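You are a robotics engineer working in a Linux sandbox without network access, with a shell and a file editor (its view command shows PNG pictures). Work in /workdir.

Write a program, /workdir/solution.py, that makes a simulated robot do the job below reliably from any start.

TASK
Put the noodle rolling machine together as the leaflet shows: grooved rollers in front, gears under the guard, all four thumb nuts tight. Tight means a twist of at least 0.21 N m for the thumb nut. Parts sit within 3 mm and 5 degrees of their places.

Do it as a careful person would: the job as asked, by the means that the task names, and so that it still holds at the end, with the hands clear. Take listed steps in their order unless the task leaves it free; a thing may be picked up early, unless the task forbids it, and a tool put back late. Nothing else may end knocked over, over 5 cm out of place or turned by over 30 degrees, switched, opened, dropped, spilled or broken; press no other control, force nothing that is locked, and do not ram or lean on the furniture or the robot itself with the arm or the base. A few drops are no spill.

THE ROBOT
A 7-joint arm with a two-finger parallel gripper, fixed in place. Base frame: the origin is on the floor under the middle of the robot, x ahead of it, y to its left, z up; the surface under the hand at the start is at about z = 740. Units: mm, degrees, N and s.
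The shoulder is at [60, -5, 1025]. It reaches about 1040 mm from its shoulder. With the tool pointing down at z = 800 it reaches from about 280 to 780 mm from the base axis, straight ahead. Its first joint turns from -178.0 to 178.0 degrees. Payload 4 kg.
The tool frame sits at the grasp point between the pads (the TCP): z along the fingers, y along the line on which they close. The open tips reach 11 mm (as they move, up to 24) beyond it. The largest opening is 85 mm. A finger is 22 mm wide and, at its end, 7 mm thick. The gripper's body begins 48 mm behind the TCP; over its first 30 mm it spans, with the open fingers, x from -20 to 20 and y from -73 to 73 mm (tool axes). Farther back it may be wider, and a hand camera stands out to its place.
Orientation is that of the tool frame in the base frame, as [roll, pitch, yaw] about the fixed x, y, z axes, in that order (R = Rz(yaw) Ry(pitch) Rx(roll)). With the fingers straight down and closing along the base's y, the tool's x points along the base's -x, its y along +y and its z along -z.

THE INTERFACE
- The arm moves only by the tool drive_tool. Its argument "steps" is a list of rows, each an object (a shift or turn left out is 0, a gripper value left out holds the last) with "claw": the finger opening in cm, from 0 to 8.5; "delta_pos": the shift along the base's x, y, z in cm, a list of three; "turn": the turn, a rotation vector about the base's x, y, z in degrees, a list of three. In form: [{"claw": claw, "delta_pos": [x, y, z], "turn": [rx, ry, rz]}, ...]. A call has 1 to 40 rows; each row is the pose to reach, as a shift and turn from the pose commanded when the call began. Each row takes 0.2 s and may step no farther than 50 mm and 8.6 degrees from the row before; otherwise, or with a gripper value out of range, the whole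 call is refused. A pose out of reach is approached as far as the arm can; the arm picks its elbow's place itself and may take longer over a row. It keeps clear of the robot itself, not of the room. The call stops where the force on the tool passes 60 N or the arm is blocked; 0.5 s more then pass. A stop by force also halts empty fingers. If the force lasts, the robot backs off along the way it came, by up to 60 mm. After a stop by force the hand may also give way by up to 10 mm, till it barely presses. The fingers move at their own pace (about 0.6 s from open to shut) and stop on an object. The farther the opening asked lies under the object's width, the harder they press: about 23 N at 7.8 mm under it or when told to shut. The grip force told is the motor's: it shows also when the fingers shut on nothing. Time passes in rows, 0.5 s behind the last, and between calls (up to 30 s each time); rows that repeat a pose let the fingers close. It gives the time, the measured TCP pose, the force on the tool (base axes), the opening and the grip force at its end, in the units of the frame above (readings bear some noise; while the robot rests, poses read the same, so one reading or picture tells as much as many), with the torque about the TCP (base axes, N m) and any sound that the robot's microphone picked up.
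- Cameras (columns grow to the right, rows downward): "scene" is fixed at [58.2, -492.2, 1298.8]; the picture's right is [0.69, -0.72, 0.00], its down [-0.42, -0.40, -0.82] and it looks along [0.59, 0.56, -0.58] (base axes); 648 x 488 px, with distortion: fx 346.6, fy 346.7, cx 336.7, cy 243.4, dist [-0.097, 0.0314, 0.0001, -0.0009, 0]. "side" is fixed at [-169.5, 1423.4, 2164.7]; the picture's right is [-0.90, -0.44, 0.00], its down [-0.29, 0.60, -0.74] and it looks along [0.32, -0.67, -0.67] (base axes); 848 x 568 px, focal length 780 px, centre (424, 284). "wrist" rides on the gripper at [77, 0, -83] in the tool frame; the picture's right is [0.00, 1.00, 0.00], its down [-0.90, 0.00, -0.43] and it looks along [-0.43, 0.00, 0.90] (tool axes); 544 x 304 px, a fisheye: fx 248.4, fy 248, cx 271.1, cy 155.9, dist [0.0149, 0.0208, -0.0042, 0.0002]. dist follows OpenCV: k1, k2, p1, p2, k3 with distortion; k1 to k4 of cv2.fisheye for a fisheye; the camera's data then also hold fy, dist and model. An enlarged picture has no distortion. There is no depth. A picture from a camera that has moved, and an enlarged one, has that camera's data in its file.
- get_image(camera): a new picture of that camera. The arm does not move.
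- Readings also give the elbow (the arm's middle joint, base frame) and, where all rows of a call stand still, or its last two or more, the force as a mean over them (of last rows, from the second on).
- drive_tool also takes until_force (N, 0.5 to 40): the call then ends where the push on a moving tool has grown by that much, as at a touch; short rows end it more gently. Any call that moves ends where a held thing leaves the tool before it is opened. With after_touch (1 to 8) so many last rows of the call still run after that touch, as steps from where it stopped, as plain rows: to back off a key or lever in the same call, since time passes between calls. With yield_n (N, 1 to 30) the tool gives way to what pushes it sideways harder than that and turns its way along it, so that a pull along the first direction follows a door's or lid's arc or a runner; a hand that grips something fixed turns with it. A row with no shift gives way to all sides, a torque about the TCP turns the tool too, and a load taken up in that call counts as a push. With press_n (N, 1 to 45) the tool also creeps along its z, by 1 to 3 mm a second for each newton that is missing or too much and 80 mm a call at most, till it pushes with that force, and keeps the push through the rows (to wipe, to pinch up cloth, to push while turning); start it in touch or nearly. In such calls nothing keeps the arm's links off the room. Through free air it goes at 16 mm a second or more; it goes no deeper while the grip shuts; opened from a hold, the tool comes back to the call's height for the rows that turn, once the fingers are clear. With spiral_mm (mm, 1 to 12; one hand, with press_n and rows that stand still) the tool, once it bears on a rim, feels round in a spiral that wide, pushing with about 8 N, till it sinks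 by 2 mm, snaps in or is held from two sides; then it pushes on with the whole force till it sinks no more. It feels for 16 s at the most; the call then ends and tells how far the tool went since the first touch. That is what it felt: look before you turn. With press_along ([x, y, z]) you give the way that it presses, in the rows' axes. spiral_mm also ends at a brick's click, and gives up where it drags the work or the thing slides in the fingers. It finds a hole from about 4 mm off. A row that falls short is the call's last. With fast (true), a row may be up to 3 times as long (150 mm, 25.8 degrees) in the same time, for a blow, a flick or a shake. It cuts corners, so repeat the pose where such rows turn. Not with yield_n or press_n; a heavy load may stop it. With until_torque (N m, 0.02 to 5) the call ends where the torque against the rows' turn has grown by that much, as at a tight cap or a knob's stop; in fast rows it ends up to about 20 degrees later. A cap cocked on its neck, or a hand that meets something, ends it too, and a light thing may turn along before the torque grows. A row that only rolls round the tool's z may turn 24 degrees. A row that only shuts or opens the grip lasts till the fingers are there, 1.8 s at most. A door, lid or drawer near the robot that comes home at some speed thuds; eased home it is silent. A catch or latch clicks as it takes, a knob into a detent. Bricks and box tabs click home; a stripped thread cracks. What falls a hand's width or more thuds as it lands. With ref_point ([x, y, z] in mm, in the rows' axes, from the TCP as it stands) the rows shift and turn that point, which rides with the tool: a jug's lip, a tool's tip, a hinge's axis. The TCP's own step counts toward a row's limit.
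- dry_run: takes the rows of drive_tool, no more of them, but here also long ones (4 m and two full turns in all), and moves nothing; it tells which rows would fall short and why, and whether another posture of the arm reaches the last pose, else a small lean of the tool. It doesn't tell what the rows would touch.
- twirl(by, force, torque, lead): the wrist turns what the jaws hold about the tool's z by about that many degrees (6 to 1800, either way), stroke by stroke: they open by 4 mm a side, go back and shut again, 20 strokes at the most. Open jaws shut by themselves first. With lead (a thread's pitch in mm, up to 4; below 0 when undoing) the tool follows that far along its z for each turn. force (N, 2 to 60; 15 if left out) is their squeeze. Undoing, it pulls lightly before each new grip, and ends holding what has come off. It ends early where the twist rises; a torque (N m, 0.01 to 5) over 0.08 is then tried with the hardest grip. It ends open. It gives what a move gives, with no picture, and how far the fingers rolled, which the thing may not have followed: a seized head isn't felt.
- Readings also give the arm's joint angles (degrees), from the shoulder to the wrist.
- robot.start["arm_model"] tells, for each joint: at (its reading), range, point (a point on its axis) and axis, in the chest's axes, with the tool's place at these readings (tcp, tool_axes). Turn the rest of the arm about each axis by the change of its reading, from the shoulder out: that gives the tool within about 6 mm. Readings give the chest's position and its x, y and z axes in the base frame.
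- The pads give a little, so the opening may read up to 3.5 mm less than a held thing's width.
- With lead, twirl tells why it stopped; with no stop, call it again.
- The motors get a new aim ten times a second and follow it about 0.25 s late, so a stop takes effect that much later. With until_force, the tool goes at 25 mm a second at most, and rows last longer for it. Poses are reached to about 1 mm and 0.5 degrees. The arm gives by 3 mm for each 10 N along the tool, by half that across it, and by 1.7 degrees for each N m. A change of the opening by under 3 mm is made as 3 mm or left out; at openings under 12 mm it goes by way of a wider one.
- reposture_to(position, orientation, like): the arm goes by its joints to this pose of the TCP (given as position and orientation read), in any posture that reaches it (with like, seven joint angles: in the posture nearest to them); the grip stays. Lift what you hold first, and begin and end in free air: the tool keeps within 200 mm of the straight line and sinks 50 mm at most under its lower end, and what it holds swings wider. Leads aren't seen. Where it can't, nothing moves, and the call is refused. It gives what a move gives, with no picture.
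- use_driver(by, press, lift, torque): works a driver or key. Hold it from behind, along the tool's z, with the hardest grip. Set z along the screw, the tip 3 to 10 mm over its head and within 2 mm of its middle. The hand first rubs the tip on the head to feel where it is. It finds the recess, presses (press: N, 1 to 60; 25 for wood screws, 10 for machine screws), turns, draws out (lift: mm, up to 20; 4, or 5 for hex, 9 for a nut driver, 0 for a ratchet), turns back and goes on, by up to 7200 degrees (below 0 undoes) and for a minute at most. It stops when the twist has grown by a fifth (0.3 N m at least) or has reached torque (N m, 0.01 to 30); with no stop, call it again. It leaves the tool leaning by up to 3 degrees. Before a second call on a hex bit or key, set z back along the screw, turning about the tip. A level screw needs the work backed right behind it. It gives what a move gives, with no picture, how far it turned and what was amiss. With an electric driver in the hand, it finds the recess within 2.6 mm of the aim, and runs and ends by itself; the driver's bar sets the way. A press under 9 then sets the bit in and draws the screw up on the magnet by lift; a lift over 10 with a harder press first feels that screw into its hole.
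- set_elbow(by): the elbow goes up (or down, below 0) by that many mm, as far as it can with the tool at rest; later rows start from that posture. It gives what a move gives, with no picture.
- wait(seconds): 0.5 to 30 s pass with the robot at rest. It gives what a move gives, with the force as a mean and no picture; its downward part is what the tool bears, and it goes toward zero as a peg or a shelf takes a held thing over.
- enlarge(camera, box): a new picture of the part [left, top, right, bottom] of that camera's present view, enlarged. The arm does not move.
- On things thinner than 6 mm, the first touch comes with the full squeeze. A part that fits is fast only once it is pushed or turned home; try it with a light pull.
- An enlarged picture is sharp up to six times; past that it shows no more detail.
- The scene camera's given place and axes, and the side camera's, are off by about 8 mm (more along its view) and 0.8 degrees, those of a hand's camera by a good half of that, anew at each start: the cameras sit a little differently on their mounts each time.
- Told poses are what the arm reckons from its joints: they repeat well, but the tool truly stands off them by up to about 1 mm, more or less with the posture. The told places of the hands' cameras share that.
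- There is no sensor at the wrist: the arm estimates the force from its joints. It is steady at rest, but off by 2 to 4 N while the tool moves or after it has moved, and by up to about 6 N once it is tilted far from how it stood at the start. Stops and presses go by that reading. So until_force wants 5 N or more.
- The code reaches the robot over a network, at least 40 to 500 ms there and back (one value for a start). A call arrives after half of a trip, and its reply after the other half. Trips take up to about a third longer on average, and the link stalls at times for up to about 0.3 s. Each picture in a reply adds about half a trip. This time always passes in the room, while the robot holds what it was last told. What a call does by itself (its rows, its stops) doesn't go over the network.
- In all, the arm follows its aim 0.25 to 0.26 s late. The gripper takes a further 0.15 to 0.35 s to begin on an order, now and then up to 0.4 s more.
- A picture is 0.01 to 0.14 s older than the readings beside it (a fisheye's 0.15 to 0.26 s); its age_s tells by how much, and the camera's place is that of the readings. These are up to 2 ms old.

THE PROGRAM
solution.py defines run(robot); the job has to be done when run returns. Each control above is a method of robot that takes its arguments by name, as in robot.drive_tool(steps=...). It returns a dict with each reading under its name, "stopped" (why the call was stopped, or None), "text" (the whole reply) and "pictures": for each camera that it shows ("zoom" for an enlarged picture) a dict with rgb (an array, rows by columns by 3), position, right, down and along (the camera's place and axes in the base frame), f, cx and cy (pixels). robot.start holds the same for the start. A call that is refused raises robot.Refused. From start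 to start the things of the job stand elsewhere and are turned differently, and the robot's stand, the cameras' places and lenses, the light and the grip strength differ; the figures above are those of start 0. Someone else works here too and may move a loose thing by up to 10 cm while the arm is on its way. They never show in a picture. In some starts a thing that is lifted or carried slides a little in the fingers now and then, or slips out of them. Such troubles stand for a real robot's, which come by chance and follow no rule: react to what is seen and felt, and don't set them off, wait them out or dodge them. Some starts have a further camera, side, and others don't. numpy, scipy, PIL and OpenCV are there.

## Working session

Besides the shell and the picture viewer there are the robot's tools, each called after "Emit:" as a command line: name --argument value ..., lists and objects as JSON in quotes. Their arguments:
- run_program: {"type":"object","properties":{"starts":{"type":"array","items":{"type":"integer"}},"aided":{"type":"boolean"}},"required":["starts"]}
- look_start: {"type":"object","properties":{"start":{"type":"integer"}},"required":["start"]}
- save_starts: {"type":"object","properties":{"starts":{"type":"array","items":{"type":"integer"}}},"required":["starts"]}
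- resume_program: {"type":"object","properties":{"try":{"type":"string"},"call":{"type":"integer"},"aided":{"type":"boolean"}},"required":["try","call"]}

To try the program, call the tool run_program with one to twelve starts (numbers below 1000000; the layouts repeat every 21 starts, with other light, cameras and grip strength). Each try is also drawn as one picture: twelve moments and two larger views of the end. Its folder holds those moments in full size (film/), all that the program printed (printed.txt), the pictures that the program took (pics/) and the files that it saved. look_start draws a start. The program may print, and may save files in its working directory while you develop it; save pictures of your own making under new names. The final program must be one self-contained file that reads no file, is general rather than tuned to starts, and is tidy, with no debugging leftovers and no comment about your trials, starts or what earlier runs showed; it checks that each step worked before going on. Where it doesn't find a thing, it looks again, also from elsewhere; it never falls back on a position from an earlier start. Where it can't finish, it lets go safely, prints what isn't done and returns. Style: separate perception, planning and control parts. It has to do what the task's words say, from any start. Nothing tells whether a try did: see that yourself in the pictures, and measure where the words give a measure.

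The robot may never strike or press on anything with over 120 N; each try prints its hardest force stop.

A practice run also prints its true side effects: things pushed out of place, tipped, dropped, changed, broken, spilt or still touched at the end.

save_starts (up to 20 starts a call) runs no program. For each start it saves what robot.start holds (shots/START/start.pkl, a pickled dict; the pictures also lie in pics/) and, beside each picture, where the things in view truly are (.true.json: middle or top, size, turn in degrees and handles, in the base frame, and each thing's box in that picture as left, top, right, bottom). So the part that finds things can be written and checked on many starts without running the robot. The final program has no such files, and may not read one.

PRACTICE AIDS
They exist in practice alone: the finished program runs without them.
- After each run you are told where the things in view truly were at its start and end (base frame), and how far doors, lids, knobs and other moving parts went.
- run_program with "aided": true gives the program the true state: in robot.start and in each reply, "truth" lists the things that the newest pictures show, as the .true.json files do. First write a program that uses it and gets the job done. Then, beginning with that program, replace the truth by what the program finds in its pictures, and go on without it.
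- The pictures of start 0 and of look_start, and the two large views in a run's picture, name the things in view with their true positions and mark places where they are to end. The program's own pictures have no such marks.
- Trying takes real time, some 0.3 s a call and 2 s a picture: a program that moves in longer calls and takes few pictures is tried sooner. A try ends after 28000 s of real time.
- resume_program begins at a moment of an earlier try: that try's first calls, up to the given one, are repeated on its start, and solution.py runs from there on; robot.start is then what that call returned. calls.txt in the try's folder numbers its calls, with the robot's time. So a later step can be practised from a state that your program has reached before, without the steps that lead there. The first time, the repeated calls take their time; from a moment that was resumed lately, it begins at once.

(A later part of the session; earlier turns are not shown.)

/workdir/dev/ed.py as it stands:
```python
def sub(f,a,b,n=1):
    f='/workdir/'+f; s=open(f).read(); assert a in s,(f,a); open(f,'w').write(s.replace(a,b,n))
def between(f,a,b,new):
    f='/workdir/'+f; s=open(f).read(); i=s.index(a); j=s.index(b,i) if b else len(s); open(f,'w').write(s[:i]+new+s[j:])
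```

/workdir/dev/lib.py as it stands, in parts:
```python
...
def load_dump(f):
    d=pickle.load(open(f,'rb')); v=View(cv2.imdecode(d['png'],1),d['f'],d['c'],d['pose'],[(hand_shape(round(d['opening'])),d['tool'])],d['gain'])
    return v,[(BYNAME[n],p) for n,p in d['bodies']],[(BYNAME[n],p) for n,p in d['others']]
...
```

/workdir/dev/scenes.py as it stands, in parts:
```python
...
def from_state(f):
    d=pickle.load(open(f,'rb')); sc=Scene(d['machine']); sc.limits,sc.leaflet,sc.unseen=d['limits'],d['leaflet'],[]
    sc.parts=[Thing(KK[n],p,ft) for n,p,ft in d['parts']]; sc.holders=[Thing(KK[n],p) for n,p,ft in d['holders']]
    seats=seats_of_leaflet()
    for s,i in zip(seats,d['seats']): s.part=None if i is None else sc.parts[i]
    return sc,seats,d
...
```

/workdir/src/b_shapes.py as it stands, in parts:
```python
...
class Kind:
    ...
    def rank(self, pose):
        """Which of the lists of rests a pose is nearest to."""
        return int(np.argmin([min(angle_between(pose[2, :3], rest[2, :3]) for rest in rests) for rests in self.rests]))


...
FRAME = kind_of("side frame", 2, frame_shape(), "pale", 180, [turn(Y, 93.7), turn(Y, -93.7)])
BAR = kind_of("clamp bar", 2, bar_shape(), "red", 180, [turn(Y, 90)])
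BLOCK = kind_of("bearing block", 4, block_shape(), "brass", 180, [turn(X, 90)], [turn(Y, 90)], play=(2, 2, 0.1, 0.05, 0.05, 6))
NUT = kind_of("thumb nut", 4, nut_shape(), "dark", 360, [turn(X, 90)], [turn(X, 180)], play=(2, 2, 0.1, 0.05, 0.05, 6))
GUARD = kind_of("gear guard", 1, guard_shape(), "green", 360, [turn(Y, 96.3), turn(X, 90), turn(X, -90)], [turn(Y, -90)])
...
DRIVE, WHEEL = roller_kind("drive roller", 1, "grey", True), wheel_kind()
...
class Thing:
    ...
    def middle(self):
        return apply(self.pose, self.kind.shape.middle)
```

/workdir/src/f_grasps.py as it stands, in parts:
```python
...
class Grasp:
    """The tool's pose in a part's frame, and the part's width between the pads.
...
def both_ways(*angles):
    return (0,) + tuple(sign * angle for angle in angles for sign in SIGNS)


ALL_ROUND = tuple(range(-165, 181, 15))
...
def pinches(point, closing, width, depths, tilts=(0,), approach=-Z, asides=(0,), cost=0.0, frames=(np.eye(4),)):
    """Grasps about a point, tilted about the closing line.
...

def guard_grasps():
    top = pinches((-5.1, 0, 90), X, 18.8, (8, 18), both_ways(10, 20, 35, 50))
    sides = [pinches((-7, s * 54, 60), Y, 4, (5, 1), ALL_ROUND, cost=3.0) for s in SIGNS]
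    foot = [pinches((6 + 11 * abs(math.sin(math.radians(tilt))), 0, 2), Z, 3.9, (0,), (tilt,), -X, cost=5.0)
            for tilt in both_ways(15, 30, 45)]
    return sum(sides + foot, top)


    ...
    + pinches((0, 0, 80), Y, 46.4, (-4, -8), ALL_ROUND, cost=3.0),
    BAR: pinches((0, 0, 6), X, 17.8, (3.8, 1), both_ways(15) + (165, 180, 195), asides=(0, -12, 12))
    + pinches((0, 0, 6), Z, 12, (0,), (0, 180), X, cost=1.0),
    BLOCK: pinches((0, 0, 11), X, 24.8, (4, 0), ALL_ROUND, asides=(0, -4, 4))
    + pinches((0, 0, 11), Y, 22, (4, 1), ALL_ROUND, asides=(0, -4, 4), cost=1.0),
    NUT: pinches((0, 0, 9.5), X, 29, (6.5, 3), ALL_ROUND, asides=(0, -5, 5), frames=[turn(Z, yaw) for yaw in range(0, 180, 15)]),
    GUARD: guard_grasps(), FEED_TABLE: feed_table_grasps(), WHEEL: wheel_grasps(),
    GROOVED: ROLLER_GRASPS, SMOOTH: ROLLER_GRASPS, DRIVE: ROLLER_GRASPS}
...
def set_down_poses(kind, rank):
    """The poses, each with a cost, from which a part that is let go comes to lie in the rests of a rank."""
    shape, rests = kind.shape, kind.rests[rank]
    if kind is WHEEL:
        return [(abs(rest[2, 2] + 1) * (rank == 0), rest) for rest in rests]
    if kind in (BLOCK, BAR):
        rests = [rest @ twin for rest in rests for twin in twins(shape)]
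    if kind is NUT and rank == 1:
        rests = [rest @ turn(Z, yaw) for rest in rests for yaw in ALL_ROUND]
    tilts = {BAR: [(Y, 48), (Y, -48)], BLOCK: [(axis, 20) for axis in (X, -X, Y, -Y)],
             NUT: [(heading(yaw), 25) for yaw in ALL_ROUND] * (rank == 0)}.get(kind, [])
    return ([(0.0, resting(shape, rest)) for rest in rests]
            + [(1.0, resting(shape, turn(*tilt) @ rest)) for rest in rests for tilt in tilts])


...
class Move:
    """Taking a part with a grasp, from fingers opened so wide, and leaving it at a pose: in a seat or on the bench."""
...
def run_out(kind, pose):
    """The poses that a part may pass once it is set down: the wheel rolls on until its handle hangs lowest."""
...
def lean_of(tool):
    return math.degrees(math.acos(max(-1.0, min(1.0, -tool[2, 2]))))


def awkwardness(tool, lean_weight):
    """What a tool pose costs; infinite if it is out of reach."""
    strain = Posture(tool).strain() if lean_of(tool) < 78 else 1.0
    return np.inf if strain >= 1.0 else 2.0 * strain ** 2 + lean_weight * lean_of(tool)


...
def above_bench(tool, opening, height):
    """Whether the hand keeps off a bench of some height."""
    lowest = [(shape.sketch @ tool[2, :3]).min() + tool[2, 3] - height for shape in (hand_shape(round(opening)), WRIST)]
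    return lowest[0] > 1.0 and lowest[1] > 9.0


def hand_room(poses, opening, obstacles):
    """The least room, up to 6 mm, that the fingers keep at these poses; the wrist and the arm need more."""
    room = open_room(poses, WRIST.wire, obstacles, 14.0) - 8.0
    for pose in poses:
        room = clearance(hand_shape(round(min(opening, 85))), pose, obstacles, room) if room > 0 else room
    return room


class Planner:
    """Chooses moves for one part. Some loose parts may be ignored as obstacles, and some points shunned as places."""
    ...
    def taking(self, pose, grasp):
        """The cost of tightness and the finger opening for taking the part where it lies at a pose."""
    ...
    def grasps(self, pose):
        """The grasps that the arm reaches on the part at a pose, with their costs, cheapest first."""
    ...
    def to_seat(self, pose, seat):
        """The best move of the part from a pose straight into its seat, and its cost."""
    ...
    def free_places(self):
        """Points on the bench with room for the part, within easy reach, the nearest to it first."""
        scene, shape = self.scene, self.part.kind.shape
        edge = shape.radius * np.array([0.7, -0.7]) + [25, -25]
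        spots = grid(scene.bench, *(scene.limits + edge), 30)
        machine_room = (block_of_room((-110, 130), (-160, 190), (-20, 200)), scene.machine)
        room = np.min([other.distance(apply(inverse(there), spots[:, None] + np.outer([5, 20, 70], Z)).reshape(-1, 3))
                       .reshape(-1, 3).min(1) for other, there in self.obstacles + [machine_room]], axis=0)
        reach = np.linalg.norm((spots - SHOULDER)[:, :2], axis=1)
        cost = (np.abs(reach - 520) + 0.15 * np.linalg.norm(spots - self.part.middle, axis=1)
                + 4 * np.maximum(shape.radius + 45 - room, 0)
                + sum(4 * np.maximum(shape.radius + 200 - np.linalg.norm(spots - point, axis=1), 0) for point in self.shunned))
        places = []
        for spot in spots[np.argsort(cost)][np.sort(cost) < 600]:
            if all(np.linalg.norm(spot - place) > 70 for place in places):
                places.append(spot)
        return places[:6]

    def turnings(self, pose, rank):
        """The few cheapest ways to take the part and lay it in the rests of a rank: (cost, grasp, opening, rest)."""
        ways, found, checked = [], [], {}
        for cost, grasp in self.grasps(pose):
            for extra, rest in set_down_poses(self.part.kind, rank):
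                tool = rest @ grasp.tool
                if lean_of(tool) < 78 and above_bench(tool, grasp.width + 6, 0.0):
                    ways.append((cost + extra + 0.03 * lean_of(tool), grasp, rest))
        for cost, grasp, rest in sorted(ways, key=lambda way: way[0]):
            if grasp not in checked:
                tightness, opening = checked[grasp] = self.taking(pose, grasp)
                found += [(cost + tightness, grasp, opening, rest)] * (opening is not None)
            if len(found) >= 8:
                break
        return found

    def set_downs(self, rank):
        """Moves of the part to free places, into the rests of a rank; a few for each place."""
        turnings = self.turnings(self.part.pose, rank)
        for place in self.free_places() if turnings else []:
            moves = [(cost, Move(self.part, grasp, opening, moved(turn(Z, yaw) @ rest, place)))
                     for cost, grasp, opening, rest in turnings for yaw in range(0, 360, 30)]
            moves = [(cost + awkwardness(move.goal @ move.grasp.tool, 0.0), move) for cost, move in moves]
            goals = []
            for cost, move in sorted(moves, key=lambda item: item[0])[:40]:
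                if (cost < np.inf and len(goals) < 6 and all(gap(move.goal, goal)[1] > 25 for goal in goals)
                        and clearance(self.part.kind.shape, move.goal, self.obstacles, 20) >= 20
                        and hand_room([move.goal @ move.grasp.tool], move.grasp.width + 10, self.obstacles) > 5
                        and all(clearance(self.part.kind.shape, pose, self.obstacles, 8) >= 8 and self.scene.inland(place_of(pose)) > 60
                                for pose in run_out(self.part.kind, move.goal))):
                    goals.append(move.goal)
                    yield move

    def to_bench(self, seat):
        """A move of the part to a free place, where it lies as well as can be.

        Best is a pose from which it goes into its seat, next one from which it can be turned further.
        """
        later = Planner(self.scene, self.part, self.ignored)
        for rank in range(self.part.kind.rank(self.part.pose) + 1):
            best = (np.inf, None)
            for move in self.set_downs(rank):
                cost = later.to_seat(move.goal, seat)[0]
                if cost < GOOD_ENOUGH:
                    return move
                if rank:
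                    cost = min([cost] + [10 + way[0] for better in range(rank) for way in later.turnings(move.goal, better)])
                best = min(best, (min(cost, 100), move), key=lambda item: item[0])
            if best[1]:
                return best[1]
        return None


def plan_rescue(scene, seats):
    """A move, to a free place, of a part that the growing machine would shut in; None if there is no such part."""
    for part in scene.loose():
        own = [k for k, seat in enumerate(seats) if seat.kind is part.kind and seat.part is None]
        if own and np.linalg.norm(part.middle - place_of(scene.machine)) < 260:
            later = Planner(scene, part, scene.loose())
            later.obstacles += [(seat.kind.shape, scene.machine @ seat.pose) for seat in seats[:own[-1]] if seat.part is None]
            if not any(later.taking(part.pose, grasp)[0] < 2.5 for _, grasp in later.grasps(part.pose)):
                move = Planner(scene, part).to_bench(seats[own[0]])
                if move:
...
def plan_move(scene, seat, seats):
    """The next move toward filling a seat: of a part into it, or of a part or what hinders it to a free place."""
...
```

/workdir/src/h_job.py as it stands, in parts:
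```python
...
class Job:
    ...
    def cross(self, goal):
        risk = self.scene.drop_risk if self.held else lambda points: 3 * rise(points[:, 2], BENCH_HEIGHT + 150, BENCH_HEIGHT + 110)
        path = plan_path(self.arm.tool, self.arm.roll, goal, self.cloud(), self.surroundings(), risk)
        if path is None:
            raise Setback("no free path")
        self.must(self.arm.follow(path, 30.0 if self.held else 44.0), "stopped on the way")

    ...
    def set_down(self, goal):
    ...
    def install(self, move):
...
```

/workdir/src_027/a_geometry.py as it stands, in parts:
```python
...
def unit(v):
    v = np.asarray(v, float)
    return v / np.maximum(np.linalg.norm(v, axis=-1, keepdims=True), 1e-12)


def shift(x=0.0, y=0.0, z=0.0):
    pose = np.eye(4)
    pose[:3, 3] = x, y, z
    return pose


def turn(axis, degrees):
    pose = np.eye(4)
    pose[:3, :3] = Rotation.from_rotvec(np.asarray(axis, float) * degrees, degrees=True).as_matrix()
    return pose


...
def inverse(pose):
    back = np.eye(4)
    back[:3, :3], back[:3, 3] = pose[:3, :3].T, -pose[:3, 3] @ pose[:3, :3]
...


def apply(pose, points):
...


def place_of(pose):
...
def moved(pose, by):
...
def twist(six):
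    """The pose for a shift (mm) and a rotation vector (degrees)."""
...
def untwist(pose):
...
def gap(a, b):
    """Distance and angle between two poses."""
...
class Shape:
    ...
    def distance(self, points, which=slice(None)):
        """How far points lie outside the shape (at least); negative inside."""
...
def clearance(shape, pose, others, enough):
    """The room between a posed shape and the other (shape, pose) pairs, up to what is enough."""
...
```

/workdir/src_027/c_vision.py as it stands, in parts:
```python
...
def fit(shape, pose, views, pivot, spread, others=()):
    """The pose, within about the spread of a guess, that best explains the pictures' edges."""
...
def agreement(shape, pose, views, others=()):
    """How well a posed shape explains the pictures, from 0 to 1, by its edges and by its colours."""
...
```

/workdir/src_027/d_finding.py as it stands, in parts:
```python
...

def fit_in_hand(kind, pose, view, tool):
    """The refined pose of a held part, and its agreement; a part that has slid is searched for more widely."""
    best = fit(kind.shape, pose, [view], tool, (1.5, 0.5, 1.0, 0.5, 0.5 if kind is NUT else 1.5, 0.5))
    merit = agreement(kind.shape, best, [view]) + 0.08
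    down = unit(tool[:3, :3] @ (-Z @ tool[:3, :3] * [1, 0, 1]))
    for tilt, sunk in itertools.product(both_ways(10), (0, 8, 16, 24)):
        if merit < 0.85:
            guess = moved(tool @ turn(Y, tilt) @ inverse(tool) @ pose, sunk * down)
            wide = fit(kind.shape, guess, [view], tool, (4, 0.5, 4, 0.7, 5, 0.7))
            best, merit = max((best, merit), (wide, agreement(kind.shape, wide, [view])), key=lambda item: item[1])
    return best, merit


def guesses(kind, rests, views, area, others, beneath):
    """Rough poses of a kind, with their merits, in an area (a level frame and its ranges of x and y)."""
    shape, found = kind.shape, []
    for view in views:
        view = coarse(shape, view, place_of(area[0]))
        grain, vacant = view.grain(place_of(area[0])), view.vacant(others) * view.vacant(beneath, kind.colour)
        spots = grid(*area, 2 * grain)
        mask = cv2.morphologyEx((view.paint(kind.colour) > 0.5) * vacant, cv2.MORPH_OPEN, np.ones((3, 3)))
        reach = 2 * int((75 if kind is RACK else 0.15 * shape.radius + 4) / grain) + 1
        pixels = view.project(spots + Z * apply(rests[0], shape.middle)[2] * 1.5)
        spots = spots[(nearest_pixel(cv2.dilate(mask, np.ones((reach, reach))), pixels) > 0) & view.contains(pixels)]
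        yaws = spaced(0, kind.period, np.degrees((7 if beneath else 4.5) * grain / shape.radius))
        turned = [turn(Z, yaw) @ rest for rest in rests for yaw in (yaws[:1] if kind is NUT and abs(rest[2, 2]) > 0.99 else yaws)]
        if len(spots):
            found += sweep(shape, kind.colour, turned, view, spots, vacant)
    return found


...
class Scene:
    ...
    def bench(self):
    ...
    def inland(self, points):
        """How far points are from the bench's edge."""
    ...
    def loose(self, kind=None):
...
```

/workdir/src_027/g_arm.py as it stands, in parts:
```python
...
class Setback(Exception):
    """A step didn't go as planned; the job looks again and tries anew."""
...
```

View /workdir/pics/a.png

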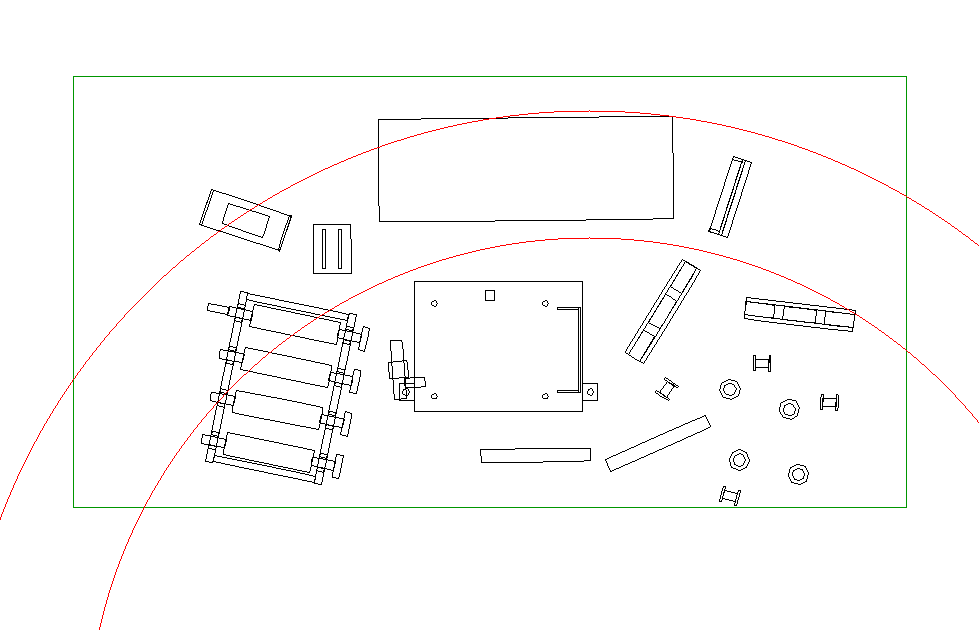

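```bash
cd /workdir/dev; cat > t_15.py <<'E'
from scenes import *
sc,seats,d=from_state('/workdir/runs/032_start15/s/42.pkl')
w=sc.loose(WHEEL)[0]; print(inverse(sc.machine)@w.pose, WHEEL.rank(w.pose))
P=Planner(sc,w,shunned=[sc.loose(FRAME)[1].middle])
t=P.turnings(w.pose,0); print([(round(a,2),b.width,c,round(lean_of(r@b.tool))) for a,b,c,r in t])
pl=P.free_places(); print([apply(inverse(sc.bench),p) for p in pl])
for place in pl:
    n=[0,0,0,0,0]
    moves = [(cost, Move(w, grasp, opening, moved(turn(Z, yaw) @ rest, place))) for cost, grasp, opening, rest in t for yaw in range(0, 360, 30)]
    moves = [(cost + awkwardness(move.goal @ move.grasp.tool, 0.0), move) for cost, move in moves]
    for cost, move in sorted(moves, key=lambda item: item[0])[:40]:
        c=[cost<np.inf, clearance(w.kind.shape, move.goal, P.obstacles, 20) >= 20, hand_room([move.goal @ move.grasp.tool], move.grasp.width + 10, P.obstacles) > 5,
           all(clearance(w.kind.shape, pose, P.obstacles, 8) >= 8 for pose in run_out(WHEEL,move.goal)), all(sc.inland(place_of(pose)) > 60 for pose in run_out(WHEEL,move.goal))]
        n=np.add(n,c)
    print(n, [round(math.degrees(math.atan2(r[2, 1], -r[2, 2]))) for a,b,c,r in t])
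print(P.to_bench(seats[-1]))
print(P.to_seat(w.pose,seats[-1]))
E
OMP_NUM_THREADS=1 python t_15.py; grep -n "wheel" ../runs/032_start15/log.txt | head
```

```text
[[ -0.07  -0.63  -0.77 -28.16]
 [  1.    -0.05  -0.05 130.86]
 [ -0.    -0.77   0.63  25.82]
 [  0.     0.     0.     1.  ]] 0
[(np.float64(2.5), 16, 30.0, 10), (np.float64(1.87), 16, 30.0, 5), (np.float64(1.97), 16, 30.0, 0), (np.float64(2.75), 16, 30.0, 10), (np.float64(2.12), 16, 30.0, 5), (np.float64(2.22), 16, 30.0, 0), (np.float64(2.23), 16, 30.0, 15), (np.float64(2.48), 16, 30.0, 15)]
[array([-155.05,  164.95,    0.  ]), array([-155.05, -525.05,    0.  ]), array([-155.05,  524.95,    0.  ]), array([-155.05,   74.95,    0.  ]), array([-65.05, 524.95,   0.  ]), array([ 174.95, -495.05,    0.  ])]
[40  4 40  5  0] [-120, -120, -120, -120, -120, -120, -120, -120]
[40 40 40 22  0] [-120, -120, -120, -120, -120, -120, -120, -120]
[10 40 40 36  0] [-120, -120, -120, -120, -120, -120, -120, -120]
[40 28 40 18  2] [-120, -120, -120, -120, -120, -120, -120, -120]
[ 0 40 40 34  9] [-120, -120, -120, -120, -120, -120, -120, -120]
[ 0 40 40 34 28] [-120, -120, -120, -120, -120, -120, -120, -120]
None
(np.float64(1.3853618788078508), Move(part=Thing(kind=Kind(name='hand wheel', count=1, shape=<lib.Shape object at 0x7f6e47dede50>, colour='red', period=360, rests=[[array([[ 1.  ,  0.  ,  0.  , 11.75],
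       [ 0.  ,  1.  ,  0.  ,  0.  ],
       [ 0.  ,  0.  ,  1.  , 41.9 ],
       [ 0.  ,  0.  ,  0.  ,  1.  ]]), array([[ 1.  ,  0.  ,  0.  , 11.75],
       [ 0.  ,  0.87, -0.5 ,  0.  ],
       [ 0.  ,  0.5 ,  0.87, 41.88],
       [ 0.  ,  0.  ,  0.  ,  1.  ]]), array([[ 1.  ,  0.  ,  0.  , 11.75],
       [ 0.  ,  0.5 , -0.87,  0.  ],
       [ 0.  ,  0.87,  0.5 , 41.88],
       [ 0.  ,  0.  ,  0.  ,  1.  ]]), array([[ 1.  ,  0.  ,  0.  , 11.75],
       [ 0.  ,  0.  , -1.  ,  0.  ],
       [ 0.  ,  1.  ,  0.  , 41.9 ],
       [ 0.  ,  0.  ,  0.  ,  1.  ]]), array([[ 1.  ,  0.  ,  0.  , 11.75],
       [ 0.  , -0.5 , -0.87,  0.  ],
       [ 0.  ,  0.87, -0.5 , 41.88],
       [ 0.  ,  0.  ,  0.  ,  1.  ]]), array([[ 1.  ,  0.  ,  0.  , 11.75],
       [ 0.  , -0.87, -0.5 ,  0.  ],
       [ 0.  ,  0.5 , -0.87, 41.88],
       [ 0.  ,  0.  ,  0.  ,  1.  ]]), array([[ 1.  ,  0.  ,  0.  , 11.75],
       [ 0.  , -1.  , -0.  ,  0.  ],
       [ 0.  ,  0.  , -1.  , 41.9 ],
       [ 0.  ,  0.  ,  0.  ,  1.  ]]), array([[ 1.  ,  0.  ,  0.  , 11.75],
       [ 0.  , -0.87,  0.5 ,  0.  ],
       [ 0.  , -0.5 , -0.87, 41.88],
       [ 0.  ,  0.  ,  0.  ,  1.  ]]), array([[ 1.  ,  0.  ,  0.  , 11.75],
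       [ 0.  , -0.5 ,  0.87,  0.  ],
       [ 0.  , -0.87, -0.5 , 41.88],
       [ 0.  ,  0.  ,  0.  ,  1.  ]]), array([[ 1.  ,  0.  ,  0.  , 11.75],
       [ 0.  , -0.  ,  1.  ,  0.  ],
       [ 0.  , -1.  , -0.  , 41.9 ],
       [ 0.  ,  0.  ,  0.  ,  1.  ]]), array([[ 1.  ,  0.  ,  0.  , 11.75],
       [ 0.  ,  0.5 ,  0.87,  0.  ],
       [ 0.  , -0.87,  0.5 , 41.88],
       [ 0.  ,  0.  ,  0.  ,  1.  ]]), array([[ 1.  ,  0.  ,  0.  , 11.75],
       [ 0.  ,  0.87,  0.5 ,  0.  ],
       [ 0.  , -0.5 ,  0.87, 41.88],
       [ 0.  ,  0.  ,  0.  ,  1.  ]])], [array([[ 0.19,  0.  ,  0.98,  2.24],
       [ 0.  ,  1.  ,  0.  ,  0.  ],
       [-0.98,  0.  ,  0.19, 15.85],
       [ 0.  ,  0.  ,  0.  ,  1.  ]]), array([[ 0.19,  0.69,  0.69,  2.24],
       [ 0.  ,  0.71, -0.71,  0.  ],
       [-0.98,  0.13,  0.13, 15.85],
       [ 0.  ,  0.  ,  0.  ,  1.  ]]), array([[ 0.19,  0.98,  0.  ,  2.24],
       [ 0.  ,  0.  , -1.  ,  0.  ],
       [-0.98,  0.19,  0.  , 15.85],
       [ 0.  ,  0.  ,  0.  ,  1.  ]]), array([[ 0.19,  0.69, -0.69,  2.24],
       [ 0.  , -0.71, -0.71,  0.  ],
       [-0.98,  0.13, -0.13, 15.85],
       [ 0.  ,  0.  ,  0.  ,  1.  ]]), array([[ 0.19,  0.  , -0.98,  2.24],
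       [ 0.  , -1.  , -0.  ,  0.  ],
       [-0.98,  0.  , -0.19, 15.85],
       [ 0.  ,  0.  ,  0.  ,  1.  ]]), array([[ 0.19, -0.69, -0.69,  2.24],
       [ 0.  , -0.71,  0.71,  0.  ],
       [-0.98, -0.13, -0.13, 15.85],
       [ 0.  ,  0.  ,  0.  ,  1.  ]]), array([[ 0.19, -0.98, -0.  ,  2.24],
       [ 0.  , -0.  ,  1.  ,  0.  ],
       [-0.98, -0.19, -0.  , 15.85],
       [ 0.  ,  0.  ,  0.  ,  1.  ]]), array([[ 0.19, -0.69,  0.69,  2.24],
       [ 0.  ,  0.71,  0.71,  0.  ],
       [-0.98, -0.13,  0.13, 15.85],
       [ 0.  ,  0.  ,  0.  ,  1.  ]])], [array([[ 0.41,  0.  , -0.91,  4.78],
       [ 0.  ,  1.  ,  0.  ,  0.  ],
       [ 0.91,  0.  ,  0.41, 25.62],
       [ 0.  ,  0.  ,  0.  ,  1.  ]])]], play=(3, 3, 1.2, 12, 2, 6), telltale=None), pose=array([[ -0.76,  -0.41,  -0.51, 241.33],
       [  0.65,  -0.48,  -0.58, 567.78],
       [ -0.  ,  -0.77,   0.63, 779.62],
       [  0.  ,   0.  ,   0.  ,   1.  ]]), fitted=False, perched=False, merit=1.0), grasp=Grasp(tool=array([[  0.  ,   1.  ,   0.  ,   0.  ],
       [  0.71,   0.  ,   0.71, -38.36],
       [  0.71,   0.  ,  -0.71,  38.36],
       [  0.  ,   0.  ,   0.  ,   1.  ]]), width=16, cost=0.0, skew=0), opening=30.0, goal=array([[  0.71,   0.5 ,   0.5 , 292.66],
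       [ -0.71,   0.5 ,   0.5 , 598.78],
       [  0.  ,  -0.71,   0.71, 818.72],
       [  0.  ,   0.  ,   0.  ,   1.  ]]), seat=Seat(name='hand wheel', kind=Kind(name='hand wheel', count=1, shape=<lib.Shape object at 0x7f6e47dede50>, colour='red', period=360, rests=[[array([[ 1.  ,  0.  ,  0.  , 11.75],
       [ 0.  ,  1.  ,  0.  ,  0.  ],
       [ 0.  ,  0.  ,  1.  , 41.9 ],
       [ 0.  ,  0.  ,  0.  ,  1.  ]]), array([[ 1.  ,  0.  ,  0.  , 11.75],
       [ 0.  ,  0.87, -0.5 ,  0.  ],
       [ 0.  ,  0.5 ,  0.87, 41.88],
       [ 0.  ,  0.  ,  0.  ,  1.  ]]), array([[ 1.  ,  0.  ,  0.  , 11.75],
       [ 0.  ,  0.5 , -0.87,  0.  ],
       [ 0.  ,  0.87,  0.5 , 41.88],
       [ 0.  ,  0.  ,  0.  ,  1.  ]]), array([[ 1.  ,  0.  ,  0.  , 11.75],
       [ 0.  ,  0.  , -1.  ,  0.  ],
       [ 0.  ,  1.  ,  0.  , 41.9 ],
       [ 0.  ,  0.  ,  0.  ,  1.  ]]), array([[ 1.  ,  0.  ,  0.  , 11.75],
       [ 0.  , -0.5 , -0.87,  0.  ],
       [ 0.  ,  0.87, -0.5 , 41.88],
       [ 0.  ,  0.  ,  0.  ,  1.  ]]), array([[ 1.  ,  0.  ,  0.  , 11.75],
       [ 0.  , -0.87, -0.5 ,  0.  ],
       [ 0.  ,  0.5 , -0.87, 41.88],
       [ 0.  ,  0.  ,  0.  ,  1.  ]]), array([[ 1.  ,  0.  ,  0.  , 11.75],
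       [ 0.  , -1.  , -0.  ,  0.  ],
       [ 0.  ,  0.  , -1.  , 41.9 ],
       [ 0.  ,  0.  ,  0.  ,  1.  ]]), array([[ 1.  ,  0.  ,  0.  , 11.75],
       [ 0.  , -0.87,  0.5 ,  0.  ],
       [ 0.  , -0.5 , -0.87, 41.88],
       [ 0.  ,  0.  ,  0.  ,  1.  ]]), array([[ 1.  ,  0.  ,  0.  , 11.75],
       [ 0.  , -0.5 ,  0.87,  0.  ],
       [ 0.  , -0.87, -0.5 , 41.88],
       [ 0.  ,  0.  ,  0.  ,  1.  ]]), array([[ 1.  ,  0.  ,  0.  , 11.75],
       [ 0.  , -0.  ,  1.  ,  0.  ],
       [ 0.  , -1.  , -0.  , 41.9 ],
       [ 0.  ,  0.  ,  0.  ,  1.  ]]), array([[ 1.  ,  0.  ,  0.  , 11.75],
       [ 0.  ,  0.5 ,  0.87,  0.  ],
       [ 0.  , -0.87,  0.5 , 41.88],
       [ 0.  ,  0.  ,  0.  ,  1.  ]]), array([[ 1.  ,  0.  ,  0.  , 11.75],
       [ 0.  ,  0.87,  0.5 ,  0.  ],
       [ 0.  , -0.5 ,  0.87, 41.88],
       [ 0.  ,  0.  ,  0.  ,  1.  ]])], [array([[ 0.19,  0.  ,  0.98,  2.24],
       [ 0.  ,  1.  ,  0.  ,  0.  ],
       [-0.98,  0.  ,  0.19, 15.85],
       [ 0.  ,  0.  ,  0.  ,  1.  ]]), array([[ 0.19,  0.69,  0.69,  2.24],
       [ 0.  ,  0.71, -0.71,  0.  ],
       [-0.98,  0.13,  0.13, 15.85],
       [ 0.  ,  0.  ,  0.  ,  1.  ]]), array([[ 0.19,  0.98,  0.  ,  2.24],
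       [ 0.  ,  0.  , -1.  ,  0.  ],
       [-0.98,  0.19,  0.  , 15.85],
       [ 0.  ,  0.  ,  0.  ,  1.  ]]), array([[ 0.19,  0.69, -0.69,  2.24],
       [ 0.  , -0.71, -0.71,  0.  ],
       [-0.98,  0.13, -0.13, 15.85],
       [ 0.  ,  0.  ,  0.  ,  1.  ]]), array([[ 0.19,  0.  , -0.98,  2.24],
       [ 0.  , -1.  , -0.  ,  0.  ],
       [-0.98,  0.  , -0.19, 15.85],
       [ 0.  ,  0.  ,  0.  ,  1.  ]]), array([[ 0.19, -0.69, -0.69,  2.24],
       [ 0.  , -0.71,  0.71,  0.  ],
       [-0.98, -0.13, -0.13, 15.85],
       [ 0.  ,  0.  ,  0.  ,  1.  ]]), array([[ 0.19, -0.98, -0.  ,  2.24],
       [ 0.  , -0.  ,  1.  ,  0.  ],
       [-0.98, -0.19, -0.  , 15.85],
       [ 0.  ,  0.  ,  0.  ,  1.  ]]), array([[ 0.19, -0.69,  0.69,  2.24],
       [ 0.  ,  0.71,  0.71,  0.  ],
       [-0.98, -0.13,  0.13, 15.85],
       [ 0.  ,  0.  ,  0.  ,  1.  ]])], [array([[ 0.41,  0.  , -0.91,  4.78],
       [ 0.  ,  1.  ,  0.  ,  0.  ],
       [ 0.91,  0.  ,  0.41, 25.62],
       [ 0.  ,  0.  ,  0.  ,  1.  ]])]], play=(3, 3, 1.2, 12, 2, 6), telltale=None), pose=array([[  0. ,   1. ,   0. ,  30. ],
       [ -1. ,   0. ,   0. , 110.5],
       [  0. ,   0. ,   1. ,  65. ],
       [  0. ,   0. ,   0. ,   1. ]]), travel=24, turns=[array([[1., 0., 0., 0.],
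       [0., 1., 0., 0.],
       [0., 0., 1., 0.],
       [0., 0., 0., 1.]]), array([[ 1.  ,  0.  ,  0.  ,  0.  ],
       [ 0.  ,  0.97, -0.26,  0.  ],
       [ 0.  ,  0.26,  0.97,  0.  ],
       [ 0.  ,  0.  ,  0.  ,  1.  ]]), array([[ 1.  ,  0.  ,  0.  ,  0.  ],
       [ 0.  ,  0.87, -0.5 ,  0.  ],
       [ 0.  ,  0.5 ,  0.87,  0.  ],
       [ 0.  ,  0.  ,  0.  ,  1.  ]]), array([[ 1.  ,  0.  ,  0.  ,  0.  ],
       [ 0.  ,  0.71, -0.71,  0.  ],
       [ 0.  ,  0.71,  0.71,  0.  ],
       [ 0.  ,  0.  ,  0.  ,  1.  ]]), array([[ 1.  ,  0.  ,  0.  ,  0.  ],
       [ 0.  ,  0.5 , -0.87,  0.  ],
       [ 0.  ,  0.87,  0.5 ,  0.  ],
       [ 0.  ,  0.  ,  0.  ,  1.  ]]), array([[ 1.  ,  0.  ,  0.  ,  0.  ],
       [ 0.  ,  0.26, -0.97,  0.  ],
       [ 0.  ,  0.97,  0.26,  0.  ],
       [ 0.  ,  0.  ,  0.  ,  1.  ]]), array([[ 1.,  0.,  0.,  0.],
       [ 0.,  0., -1.,  0.],
       [ 0.,  1.,  0.,  0.],
       [ 0.,  0.,  0.,  1.]]), array([[ 1.  ,  0.  ,  0.  ,  0.  ],
       [ 0.  , -0.26, -0.97,  0.  ],
       [ 0.  ,  0.97, -0.26,  0.  ],
       [ 0.  ,  0.  ,  0.  ,  1.  ]]), array([[ 1.  ,  0.  ,  0.  ,  0.  ],
       [ 0.  , -0.5 , -0.87,  0.  ],
       [ 0.  ,  0.87, -0.5 ,  0.  ],
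       [ 0.  ,  0.  ,  0.  ,  1.  ]]), array([[ 1.  ,  0.  ,  0.  ,  0.  ],
       [ 0.  , -0.71, -0.71,  0.  ],
       [ 0.  ,  0.71, -0.71,  0.  ],
       [ 0.  ,  0.  ,  0.  ,  1.  ]]), array([[ 1.  ,  0.  ,  0.  ,  0.  ],
       [ 0.  , -0.87, -0.5 ,  0.  ],
       [ 0.  ,  0.5 , -0.87,  0.  ],
       [ 0.  ,  0.  ,  0.  ,  1.  ]]), array([[ 1.  ,  0.  ,  0.  ,  0.  ],
       [ 0.  , -0.97, -0.26,  0.  ],
       [ 0.  ,  0.26, -0.97,  0.  ],
       [ 0.  ,  0.  ,  0.  ,  1.  ]]), array([[ 1.,  0.,  0.,  0.],
       [ 0., -1., -0.,  0.],
       [ 0.,  0., -1.,  0.],
       [ 0.,  0.,  0.,  1.]]), array([[ 1.  ,  0.  ,  0.  ,  0.  ],
       [ 0.  , -0.97,  0.26,  0.  ],
       [ 0.  , -0.26, -0.97,  0.  ],
       [ 0.  ,  0.  ,  0.  ,  1.  ]]), array([[ 1.  ,  0.  ,  0.  ,  0.  ],
       [ 0.  , -0.87,  0.5 ,  0.  ],
       [ 0.  , -0.5 , -0.87,  0.  ],
       [ 0.  ,  0.  ,  0.  ,  1.  ]]), array([[ 1.  ,  0.  ,  0.  ,  0.  ],
       [ 0.  , -0.71,  0.71,  0.  ],
       [ 0.  , -0.71, -0.71,  0.  ],
       [ 0.  ,  0.  ,  0.  ,  1.  ]]), array([[ 1.  ,  0.  ,  0.  ,  0.  ],
       [ 0.  , -0.5 ,  0.87,  0.  ],
       [ 0.  , -0.87, -0.5 ,  0.  ],
       [ 0.  ,  0.  ,  0.  ,  1.  ]]), array([[ 1.  ,  0.  ,  0.  ,  0.  ],
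       [ 0.  , -0.26,  0.97,  0.  ],
       [ 0.  , -0.97, -0.26,  0.  ],
       [ 0.  ,  0.  ,  0.  ,  1.  ]]), array([[ 1.,  0.,  0.,  0.],
       [ 0., -0.,  1.,  0.],
       [ 0., -1., -0.,  0.],
       [ 0.,  0.,  0.,  1.]]), array([[ 1.  ,  0.  ,  0.  ,  0.  ],
       [ 0.  ,  0.26,  0.97,  0.  ],
       [ 0.  , -0.97,  0.26,  0.  ],
       [ 0.  ,  0.  ,  0.  ,  1.  ]]), array([[ 1.  ,  0.  ,  0.  ,  0.  ],
       [ 0.  ,  0.5 ,  0.87,  0.  ],
       [ 0.  , -0.87,  0.5 ,  0.  ],
       [ 0.  ,  0.  ,  0.  ,  1.  ]]), array([[ 1.  ,  0.  ,  0.  ,  0.  ],
       [ 0.  ,  0.71,  0.71,  0.  ],
       [ 0.  , -0.71,  0.71,  0.  ],
       [ 0.  ,  0.  ,  0.  ,  1.  ]]), array([[ 1.  ,  0.  ,  0.  ,  0.  ],
       [ 0.  ,  0.87,  0.5 ,  0.  ],
       [ 0.  , -0.5 ,  0.87,  0.  ],
       [ 0.  ,  0.  ,  0.  ,  1.  ]]), array([[ 1.  ,  0.  ,  0.  ,  0.  ],
       [ 0.  ,  0.97,  0.26,  0.  ],
       [ 0.  , -0.26,  0.97,  0.  ],
       [ 0.  ,  0.  ,  0.  ,  1.  ]])], way=array([-0., -1., -0.]), let_go=array([[ 1.,  0.,  0., -6.],
       [ 0.,  1.,  0.,  0.],
       [ 0.,  0.,  1.,  0.],
       [ 0.,  0.,  0.,  1.]]), guide=Seat(name='drive roller', kind=Kind(name='drive roller', count=1, shape=<lib.Shape object at 0x7f6e484d2890>, colour='grey', period=360, rests=[[array([[ 1.,  0.,  0., 11.],
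       [ 0.,  1.,  0.,  0.],
       [ 0.,  0.,  1., 24.],
       [ 0.,  0.,  0.,  1.]])], [array([[ 1. ,  0. ,  0. , 11. ],
       [ 0. ,  1. ,  0. ,  0. ],
       [ 0. ,  0. ,  1. , 16.7],
       [ 0. ,  0. ,  0. ,  1. ]])]], play=(3, 3, 0.15, 0.01, 0.1, 2), telltale=<lib.Shape object at 0x7f6e48493ba0>), pose=array([[ 0.,  1.,  0., 30.],
       [-1.,  0.,  0.,  0.],
       [ 0.,  0.,  1., 65.],
       [ 0.,  0.,  0.,  1.]]), travel=35.0, turns=[array([[1., 0., 0., 0.],
       [0., 1., 0., 0.],
       [0., 0., 1., 0.],
       [0., 0., 0., 1.]]), array([[ 1.  ,  0.  ,  0.  ,  0.  ],
       [ 0.  ,  0.98,  0.21,  0.  ],
       [ 0.  , -0.21,  0.98,  0.  ],
       [ 0.  ,  0.  ,  0.  ,  1.  ]]), array([[ 1.  ,  0.  ,  0.  ,  0.  ],
       [ 0.  ,  0.98, -0.21,  0.  ],
       [ 0.  ,  0.21,  0.98,  0.  ],
       [ 0.  ,  0.  ,  0.  ,  1.  ]]), array([[ 1.  ,  0.  ,  0.  ,  0.  ],
       [ 0.  ,  0.91,  0.41,  0.  ],
       [ 0.  , -0.41,  0.91,  0.  ],
       [ 0.  ,  0.  ,  0.  ,  1.  ]]), array([[ 1.  ,  0.  ,  0.  ,  0.  ],
       [ 0.  ,  0.91, -0.41,  0.  ],
       [ 0.  ,  0.41,  0.91,  0.  ],
       [ 0.  ,  0.  ,  0.  ,  1.  ]])], way=array([-0., -0., -1.]), let_go=array([[1., 0., 0., 0.],
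       [0., 1., 0., 0.],
       [0., 0., 1., 0.],
       [0., 0., 0., 1.]]), guide=None, press=2.5, part=None, detours=0), press=0, part=None, detours=0), attempts=0))
122:[272] TRUTH n=16 bias [ -50.4 -164.2  -45.7] [('right frame', [567.0, 360.0, 787.0]), ('right bar', [293.0, 343.0, 746.0]), ('right frame', [785.0, 254.0, 787.0]), ('right bar', [429.0, 231.0, 746.0]), ('lower front roller', [29.0, 612.0, 764.0]), ('lower front roller', [81.0, 646.0, 764.0]), ('lower rear roller', [133.0, 680.0, 764.0]), ('drive roller', [176.0, 727.0, 764.0]), ('front right block', [615.0, 207.0, 751.0]), ('front right block', [643.0, 99.0, 751.0]), ('front right block', [493.0, 277.0, 751.0]), ('front right block', [449.0, 105.0, 751.0]), ('gear guard', [751.0, 407.0, 786.0]), ('feed table', [238.0, 873.0, 771.0]), ('hand wheel', [250.0, 560.0, 782.0]), ('front right nut', [494.0, 133.0, 747.0])]
```

```bash
cd /workdir/dev; cp -r ../src ../src_032; cat ed.py; cat > e7.py <<'E'
from ed import *
F='/workdir/src/f_grasps.py'; H='/workdir/src/h_job.py'; D='/workdir/src/d_finding.py'
sub(F,'''    + pinches((0, 0, 6), Z, 12, (0,), (0, 180), X, cost=1.0),''','''    + pinches((0, 0, 6), Z, 12, (0,), (0, 180), X, cost=1.0)
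    + [grasp for y, (closing, width, approach) in itertools.product(both_ways(25, 50), ((X, 17.8, -Z), (Z, 12, X)))
       for grasp in pinches((0, y, 6), closing, width, (4,), ALL_ROUND, approach, cost=6.0 + abs(y) / 25)],''')
sub(F,"return [(abs(rest[2, 2] + 1) * (rank == 0), rest) for rest in rests]","return [(2 * (rest[2, 2] + 1) * (rank == 0), rest) for rest in rests]")
sub(F,"        return places[:6]","        return places[:18]")
between(F,'    def turnings(self','    def set_downs(','''    def layings(self, grasp, rank):
        """The poses, each with a cost, in which a grasp can lay the part into the rests of a rank."""
        tools = ((cost, rest, rest @ grasp.tool) for cost, rest in set_down_poses(self.part.kind, rank))
        return [(cost + 0.03 * lean_of(tool), rest) for cost, rest, tool in tools
                if lean_of(tool) < 78 and above_bench(tool, grasp.width + 6, 0.0)]

    def turnings(self, pose, rank):
        """The few cheapest ways to take the part and lay it in the rests of a rank: (cost, grasp, opening, rest)."""
        ways = [(cost + more, grasp, rest) for cost, grasp in self.grasps(pose) for more, rest in self.layings(grasp, rank)]
        found, checked = [], {}
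        for cost, grasp, rest in sorted(ways, key=lambda way: way[0]):
            if grasp not in checked:
                tightness, opening = checked[grasp] = self.taking(pose, grasp)
                found += [(cost + tightness, grasp, opening, rest)] * (opening is not None)
            if len(found) >= 8:
                break
        return found

''')
sub(F,'''    def set_downs(self, rank):
        """Moves of the part to free places, into the rests of a rank; a few for each place."""
        turnings = self.turnings(self.part.pose, rank)
''','''    def set_downs(self, turnings):
        """Moves of the part to free places, by some ways of taking and laying it; a few for each place."""
''')
sub(F,"            for move in self.set_downs(rank):","            for move in itertools.islice(self.set_downs(self.turnings(self.part.pose, rank)), 30):")
sub(F,'''                return best[1]
        return None
''','''                return best[1]
        return None

    def lay_down(self, grasp):
        """A move of the part, which is held with a grasp, back to where it lay or else to a free place."""
        part, back = self.part, Move(self.part, grasp, grasp.width, self.part.pose)
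        tool = part.pose @ grasp.tool
        if (not part.perched and awkwardness(tool, 0.0) < np.inf and above_bench(tool, grasp.width, self.scene.bench[2, 3] - 1)
                and hand_room([tool], grasp.width + 4, self.obstacles) > 0):
            return back
        turnings = ([(cost, grasp, grasp.width, rest) for cost, rest in self.layings(grasp, rank)] for rank in range(len(part.kind.rests)))
        return next(itertools.chain.from_iterable(map(self.set_downs, turnings)), back)
''')
between(D,'def fit_in_hand(','def guesses(','''def fit_in_hand(kind, pose, view, tool):
    """The refined pose of a held part, and its agreement; a part that has slid is searched for more widely."""
    shape, down = kind.shape, unit(-Z @ tool[:3, :3] * [1, 0, 1])
    best = fit(shape, pose, [view], tool, (1.5, 0.5, 1.0, 0.5, 0.5 if kind is NUT else 1.5, 0.5))
    merit = agreement(shape, best, [view]) + 0.08
    slides = [sunk * down + aside * np.cross(Y, down) for aside in both_ways(*range(12, 80, 12)) for sunk in (0, 8, 16, 24)]
    for slide, tilt in itertools.product(slides, both_ways(10, 25)):
        guess = shift(*slide) @ turn(Y, tilt) @ inverse(tool) @ pose
        handicap = np.linalg.norm(np.cross(slide, down)) / 400
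        if merit < 0.85 - handicap / 2 and shape.distance(apply(inverse(guess), PAD_POINTS)).min() < 8:
            wide = fit(shape, tool @ guess, [view], tool, (4, 0.5, 4, 0.7, 5, 0.7))
            best, merit = max((best, merit), (wide, agreement(shape, wide, [view]) - handicap), key=lambda item: item[1])
    return best, merit


''')
E
python e7.py; grep -n "def between" -A6 ed.py
```

```text
def sub(f,a,b,n=1):
    f='/workdir/'+f; s=open(f).read(); assert a in s,(f,a); open(f,'w').write(s.replace(a,b,n))
def between(f,a,b,new):
    f='/workdir/'+f; s=open(f).read(); i=s.index(a); j=s.index(b,i) if b else len(s); open(f,'w').write(s[:i]+new+s[j:])
3:def between(f,a,b,new):
4-    f='/workdir/'+f; s=open(f).read(); i=s.index(a); j=s.index(b,i) if b else len(s); open(f,'w').write(s[:i]+new+s[j:])Traceback (most recent call last):
  File "/workdir/dev/e7.py", line 3, in <module>
    sub(F,'''    + pinches((0, 0, 6), Z, 12, (0,), (0, 180), X, cost=1.0),''','''    + pinches((0, 0, 6), Z, 12, (0,), (0, 180), X, cost=1.0)
    ~~~^^^^^^^^^^^^^^^^^^^^^^^^^^^^^^^^^^^^^^^^^^^^^^^^^^^^^^^^^^^^^^^^^^^^^^^^^^^^^^^^^^^^^^^^^^^^^^^^^^^^^^^^^^^^^^^^^^^^^^^^^^^^^^^^^^^^^^
        + [grasp for y, (closing, width, approach) in itertools.product(both_ways(25, 50), ((X, 17.8, -Z), (Z, 12, X)))
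        ^^^^^^^^^^^^^^^^^^^^^^^^^^^^^^^^^^^^^^^^^^^^^^^^^^^^^^^^^^^^^^^^^^^^^^^^^^^^^^^^^^^^^^^^^^^^^^^^^^^^^^^^^^^^^^^
           for grasp in pinches((0, y, 6), closing, width, (4,), ALL_ROUND, approach, cost=6.0 + abs(y) / 25)],''')
           ^^^^^^^^^^^^^^^^^^^^^^^^^^^^^^^^^^^^^^^^^^^^^^^^^^^^^^^^^^^^^^^^^^^^^^^^^^^^^^^^^^^^^^^^^^^^^^^^^^^^^^^^
  File "/workdir/dev/ed.py", line 2, in sub
    f='/workdir/'+f; s=open(f).read(); assert a in s,(f,a); open(f,'w').write(s.replace(a,b,n))
                       ~~~~^^^
FileNotFoundError: [Errno 2] No such file or directory: '/workdir//workdir/src/f_grasps.py'
```

```bash
cd /workdir/dev; python - <<'E'
s=open('e7.py').read()
s=s.replace("F='/workdir/src/f_grasps.py'; H='/workdir/src/h_job.py'; D='/workdir/src/d_finding.py'","F='src/f_grasps.py'; H='src/h_job.py'; D='src/d_finding.py'")
s=s[:s.index("between(D,'def fit_in_hand(")]
s+='''between(D,'def fit_in_hand(','def guesses(',\'\'\'def fit_in_hand(kind, pose, view, tool):
    """The refined pose of a held part, and its agreement; a part that has slid is searched for below, and then aside."""
    shape, down = kind.shape, unit(-Z @ tool[:3, :3] * [1, 0, 1])
    best = fit(shape, pose, [view], tool, (1.5, 0.5, 1.0, 0.5, 0.5 if kind is NUT else 1.5, 0.5))
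    merit = agreement(shape, best, [view]) + 0.08
    below = [(sunk * down, tilt) for tilt in both_ways(10) for sunk in (0, 8, 16, 24)]
    aside = [(sunk * down + far * np.cross(Y, down), tilt) for tilt in both_ways(12, 28)
             for far in both_ways(*np.arange(12, shape.radius + 6, 12)) for sunk in (0, 10, 20)]
    for slides in (below, aside):
        for slide, tilt in slides if merit < (0.85 if slides is below else 0.73) else []:
            if merit < 0.9:
                guess = tool @ shift(*slide) @ turn(Y, tilt) @ inverse(tool) @ pose
                wide = fit(shape, guess, [view], tool, (4, 0.5, 4, 0.7, 5, 0.7))
                best, merit = max((best, merit), (wide, agreement(shape, wide, [view])), key=lambda item: item[1])
    return best, merit


\'\'\')
sub(H,\'\'\'        if merit > 0.5:
            self.hold = inverse(tool) @ pose
        return merit > 0.5
\'\'\',\'\'\'        if merit > 0.5:
            self.hold = inverse(tool) @ pose
            slid, turned = gap(self.held.grasp.tool, inverse(self.hold))
            if slid > 20 or turned > 15:
                self.give_up_move()
                raise Setback(f"the {self.held.part.kind.name} has slid far in the fingers")
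        return merit > 0.5

    def give_up_move(self):
        """Makes the move under way one that only lays the held part down."""
        self.held = Planner(self.scene, self.held.part).lay_down(Grasp(inverse(self.hold), self.held.grasp.width, 0.0))
\'\'\')
sub(H,\'\'\'        move = self.held
        move.attempts += 1
        if move.attempts > 2:
            self.set_down(move.part.pose)
        elif move.seat:
            self.install(move)
        else:
            self.set_down(move.goal)
\'\'\',\'\'\'        if self.held.attempts >= 2:
            self.give_up_move()
        self.held.attempts += 1
        if self.held.seat:
            self.install(self.held)
        else:
            self.set_down(self.held.goal)
\'\'\')
sub(H,\'\'\'            if self.held:
                self.set_down(self.held.part.pose)
\'\'\',\'\'\'            if self.held:
                self.give_up_move()
                self.set_down(self.held.goal)
\'\'\')
'''
open('e7.py','w').write(s)
E
python e7.py; cat > t_15.py <<'E'
from scenes import *
def say(sc,mv): print('None' if mv is None else (mv.part.kind.name, apply(inverse(sc.bench),mv.part.middle), 'seat' if mv.seat else apply(inverse(sc.bench),place_of(mv.goal)), mv.grasp.width, round(lean_of(mv.part.pose@mv.grasp.tool)), round(lean_of(mv.goal@mv.grasp.tool)), mv.goal[2,:3], mv.grasp.skew))
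if __name__=='__main__':
    sc,seats,d=from_state('/workdir/runs/032_start15/s/42.pkl')
    t=time.time(); say(sc,plan_move(sc,seats[0],seats)); print(time.time()-t)
    sc,seats,d=from_state('/workdir/runs/032_start8/s/301.pkl')
    seat=[s for s in seats if s.part is None][0]
    t=time.time(); say(sc,plan_rescue(sc,seats)); say(sc,plan_move(sc,seat,seats)); print(time.time()-t)
    print(inverse(sc.machine)@sc.loose(BAR)[0].pose)
    f='/workdir/runs/032_start8/d/050_245_hold.pkl'
    v,B,O=load_dump(f); tool=v.screens[0][1]; shape,pose=B[0]
    orig=tool@inverse(twist(np.array([21.22,-0.03,4.15,0.23,7.76,0.88])))@inverse(tool)@pose
    t=time.time(); p,m=fit_in_hand(BAR,orig,v,tool); print(m,untwist(inverse(tool)@p@inverse(orig)@tool),time.time()-t)
    sc,seats,d=from_state('/workdir/runs/032_start8/s/236.pkl')
    part=min(sc.loose(BAR),key=lambda p:abs(p.middle[0]-398))
    say(sc,Planner(sc,part).lay_down(Grasp(inverse(p)@tool,17.8,0)))
E
OMP_NUM_THREADS=1 python t_15.py
```

```text
('hand wheel', array([-27.27, 119.14,  39.9 ]), array([-143.7 ,   78.  ,   41.88]), 16, 4, 65, array([ 0.  , -0.87, -0.5 ]), 0)
1.4261133670806885
None
None
0.4405403137207031
[[ -0.25  -0.73   0.64  74.22]
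 [  0.95  -0.32   0.01 125.06]
 [  0.2    0.61   0.77  35.1 ]
 [  0.     0.     0.     1.  ]]
0.9326768780899968 [68.92  0.26 -4.81 -0.15  6.9   0.15] 1.4808459281921387
('clamp bar', array([-125.42, -188.61,    5.89]), array([-125.42, -188.61,   -0.11]), 17.8, 7, 7, array([-0., -0.,  1.]), 0.0)
```

```bash
cd /workdir/dev; cat > e8.py <<'E'
from ed import *
F='src/f_grasps.py'; H='src/h_job.py'; D='src/d_finding.py'
between(F,"    BAR: pinches((0, 0, 6), X","    BLOCK: pinches","")
sub(F,"    GUARD: guard_grasps(),","    BAR: bar_grasps(), GUARD: guard_grasps(),")
sub(F,"def guard_grasps():",'''def bar_grasps():
    grasps = (pinches((0, 0, 6), X, 17.8, (3.8, 1), both_ways(15) + (165, 180, 195), asides=(0, -12, 12))
              + pinches((0, 0, 6), Z, 12, (0,), (0, 180), X, cost=1.0))
    for y, tilt in itertools.product(both_ways(25, 50), both_ways(15, 30, 45)):  # for a bar that leans on something
        depth, cost = (4.5 - 11 * abs(math.sin(math.radians(tilt)))) / math.cos(math.radians(tilt)), 6.0 + abs(y) / 25
        grasps += pinches((0, y, 6), X, 17.8, (depth,), (tilt, tilt + 180), cost=cost)
        grasps += pinches((0, y, 6), Z, 12, (depth,), (tilt, tilt + 180), X, cost=cost)
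    return grasps


def guard_grasps():''')
sub(F,"return [(2 * (rest[2, 2] + 1) * (rank == 0), rest) for rest in rests]","return [((rest[2, 2] + 1) * (rank == 0), rest) for rest in rests]")
sub(F,"key=lambda item: item[0])[:40]:","key=lambda item: item[0])[:60]:")
E
python e8.py; OMP_NUM_THREADS=1 python t_15.py | head -5
```

```text
('side frame', array([  50.43, -442.37,   46.9 ]), array([  44.61, -505.39,    0.  ]), 18, 10, 10, array([0., 0., 1.]), 0)
5.624671459197998
None
('clamp bar', array([ 78.04, 125.08,  53.88]), array([   5.11, -279.89,    0.  ]), 17.8, 13, 45, array([0., 0., 1.]), -15)
1.3938159942626953
```

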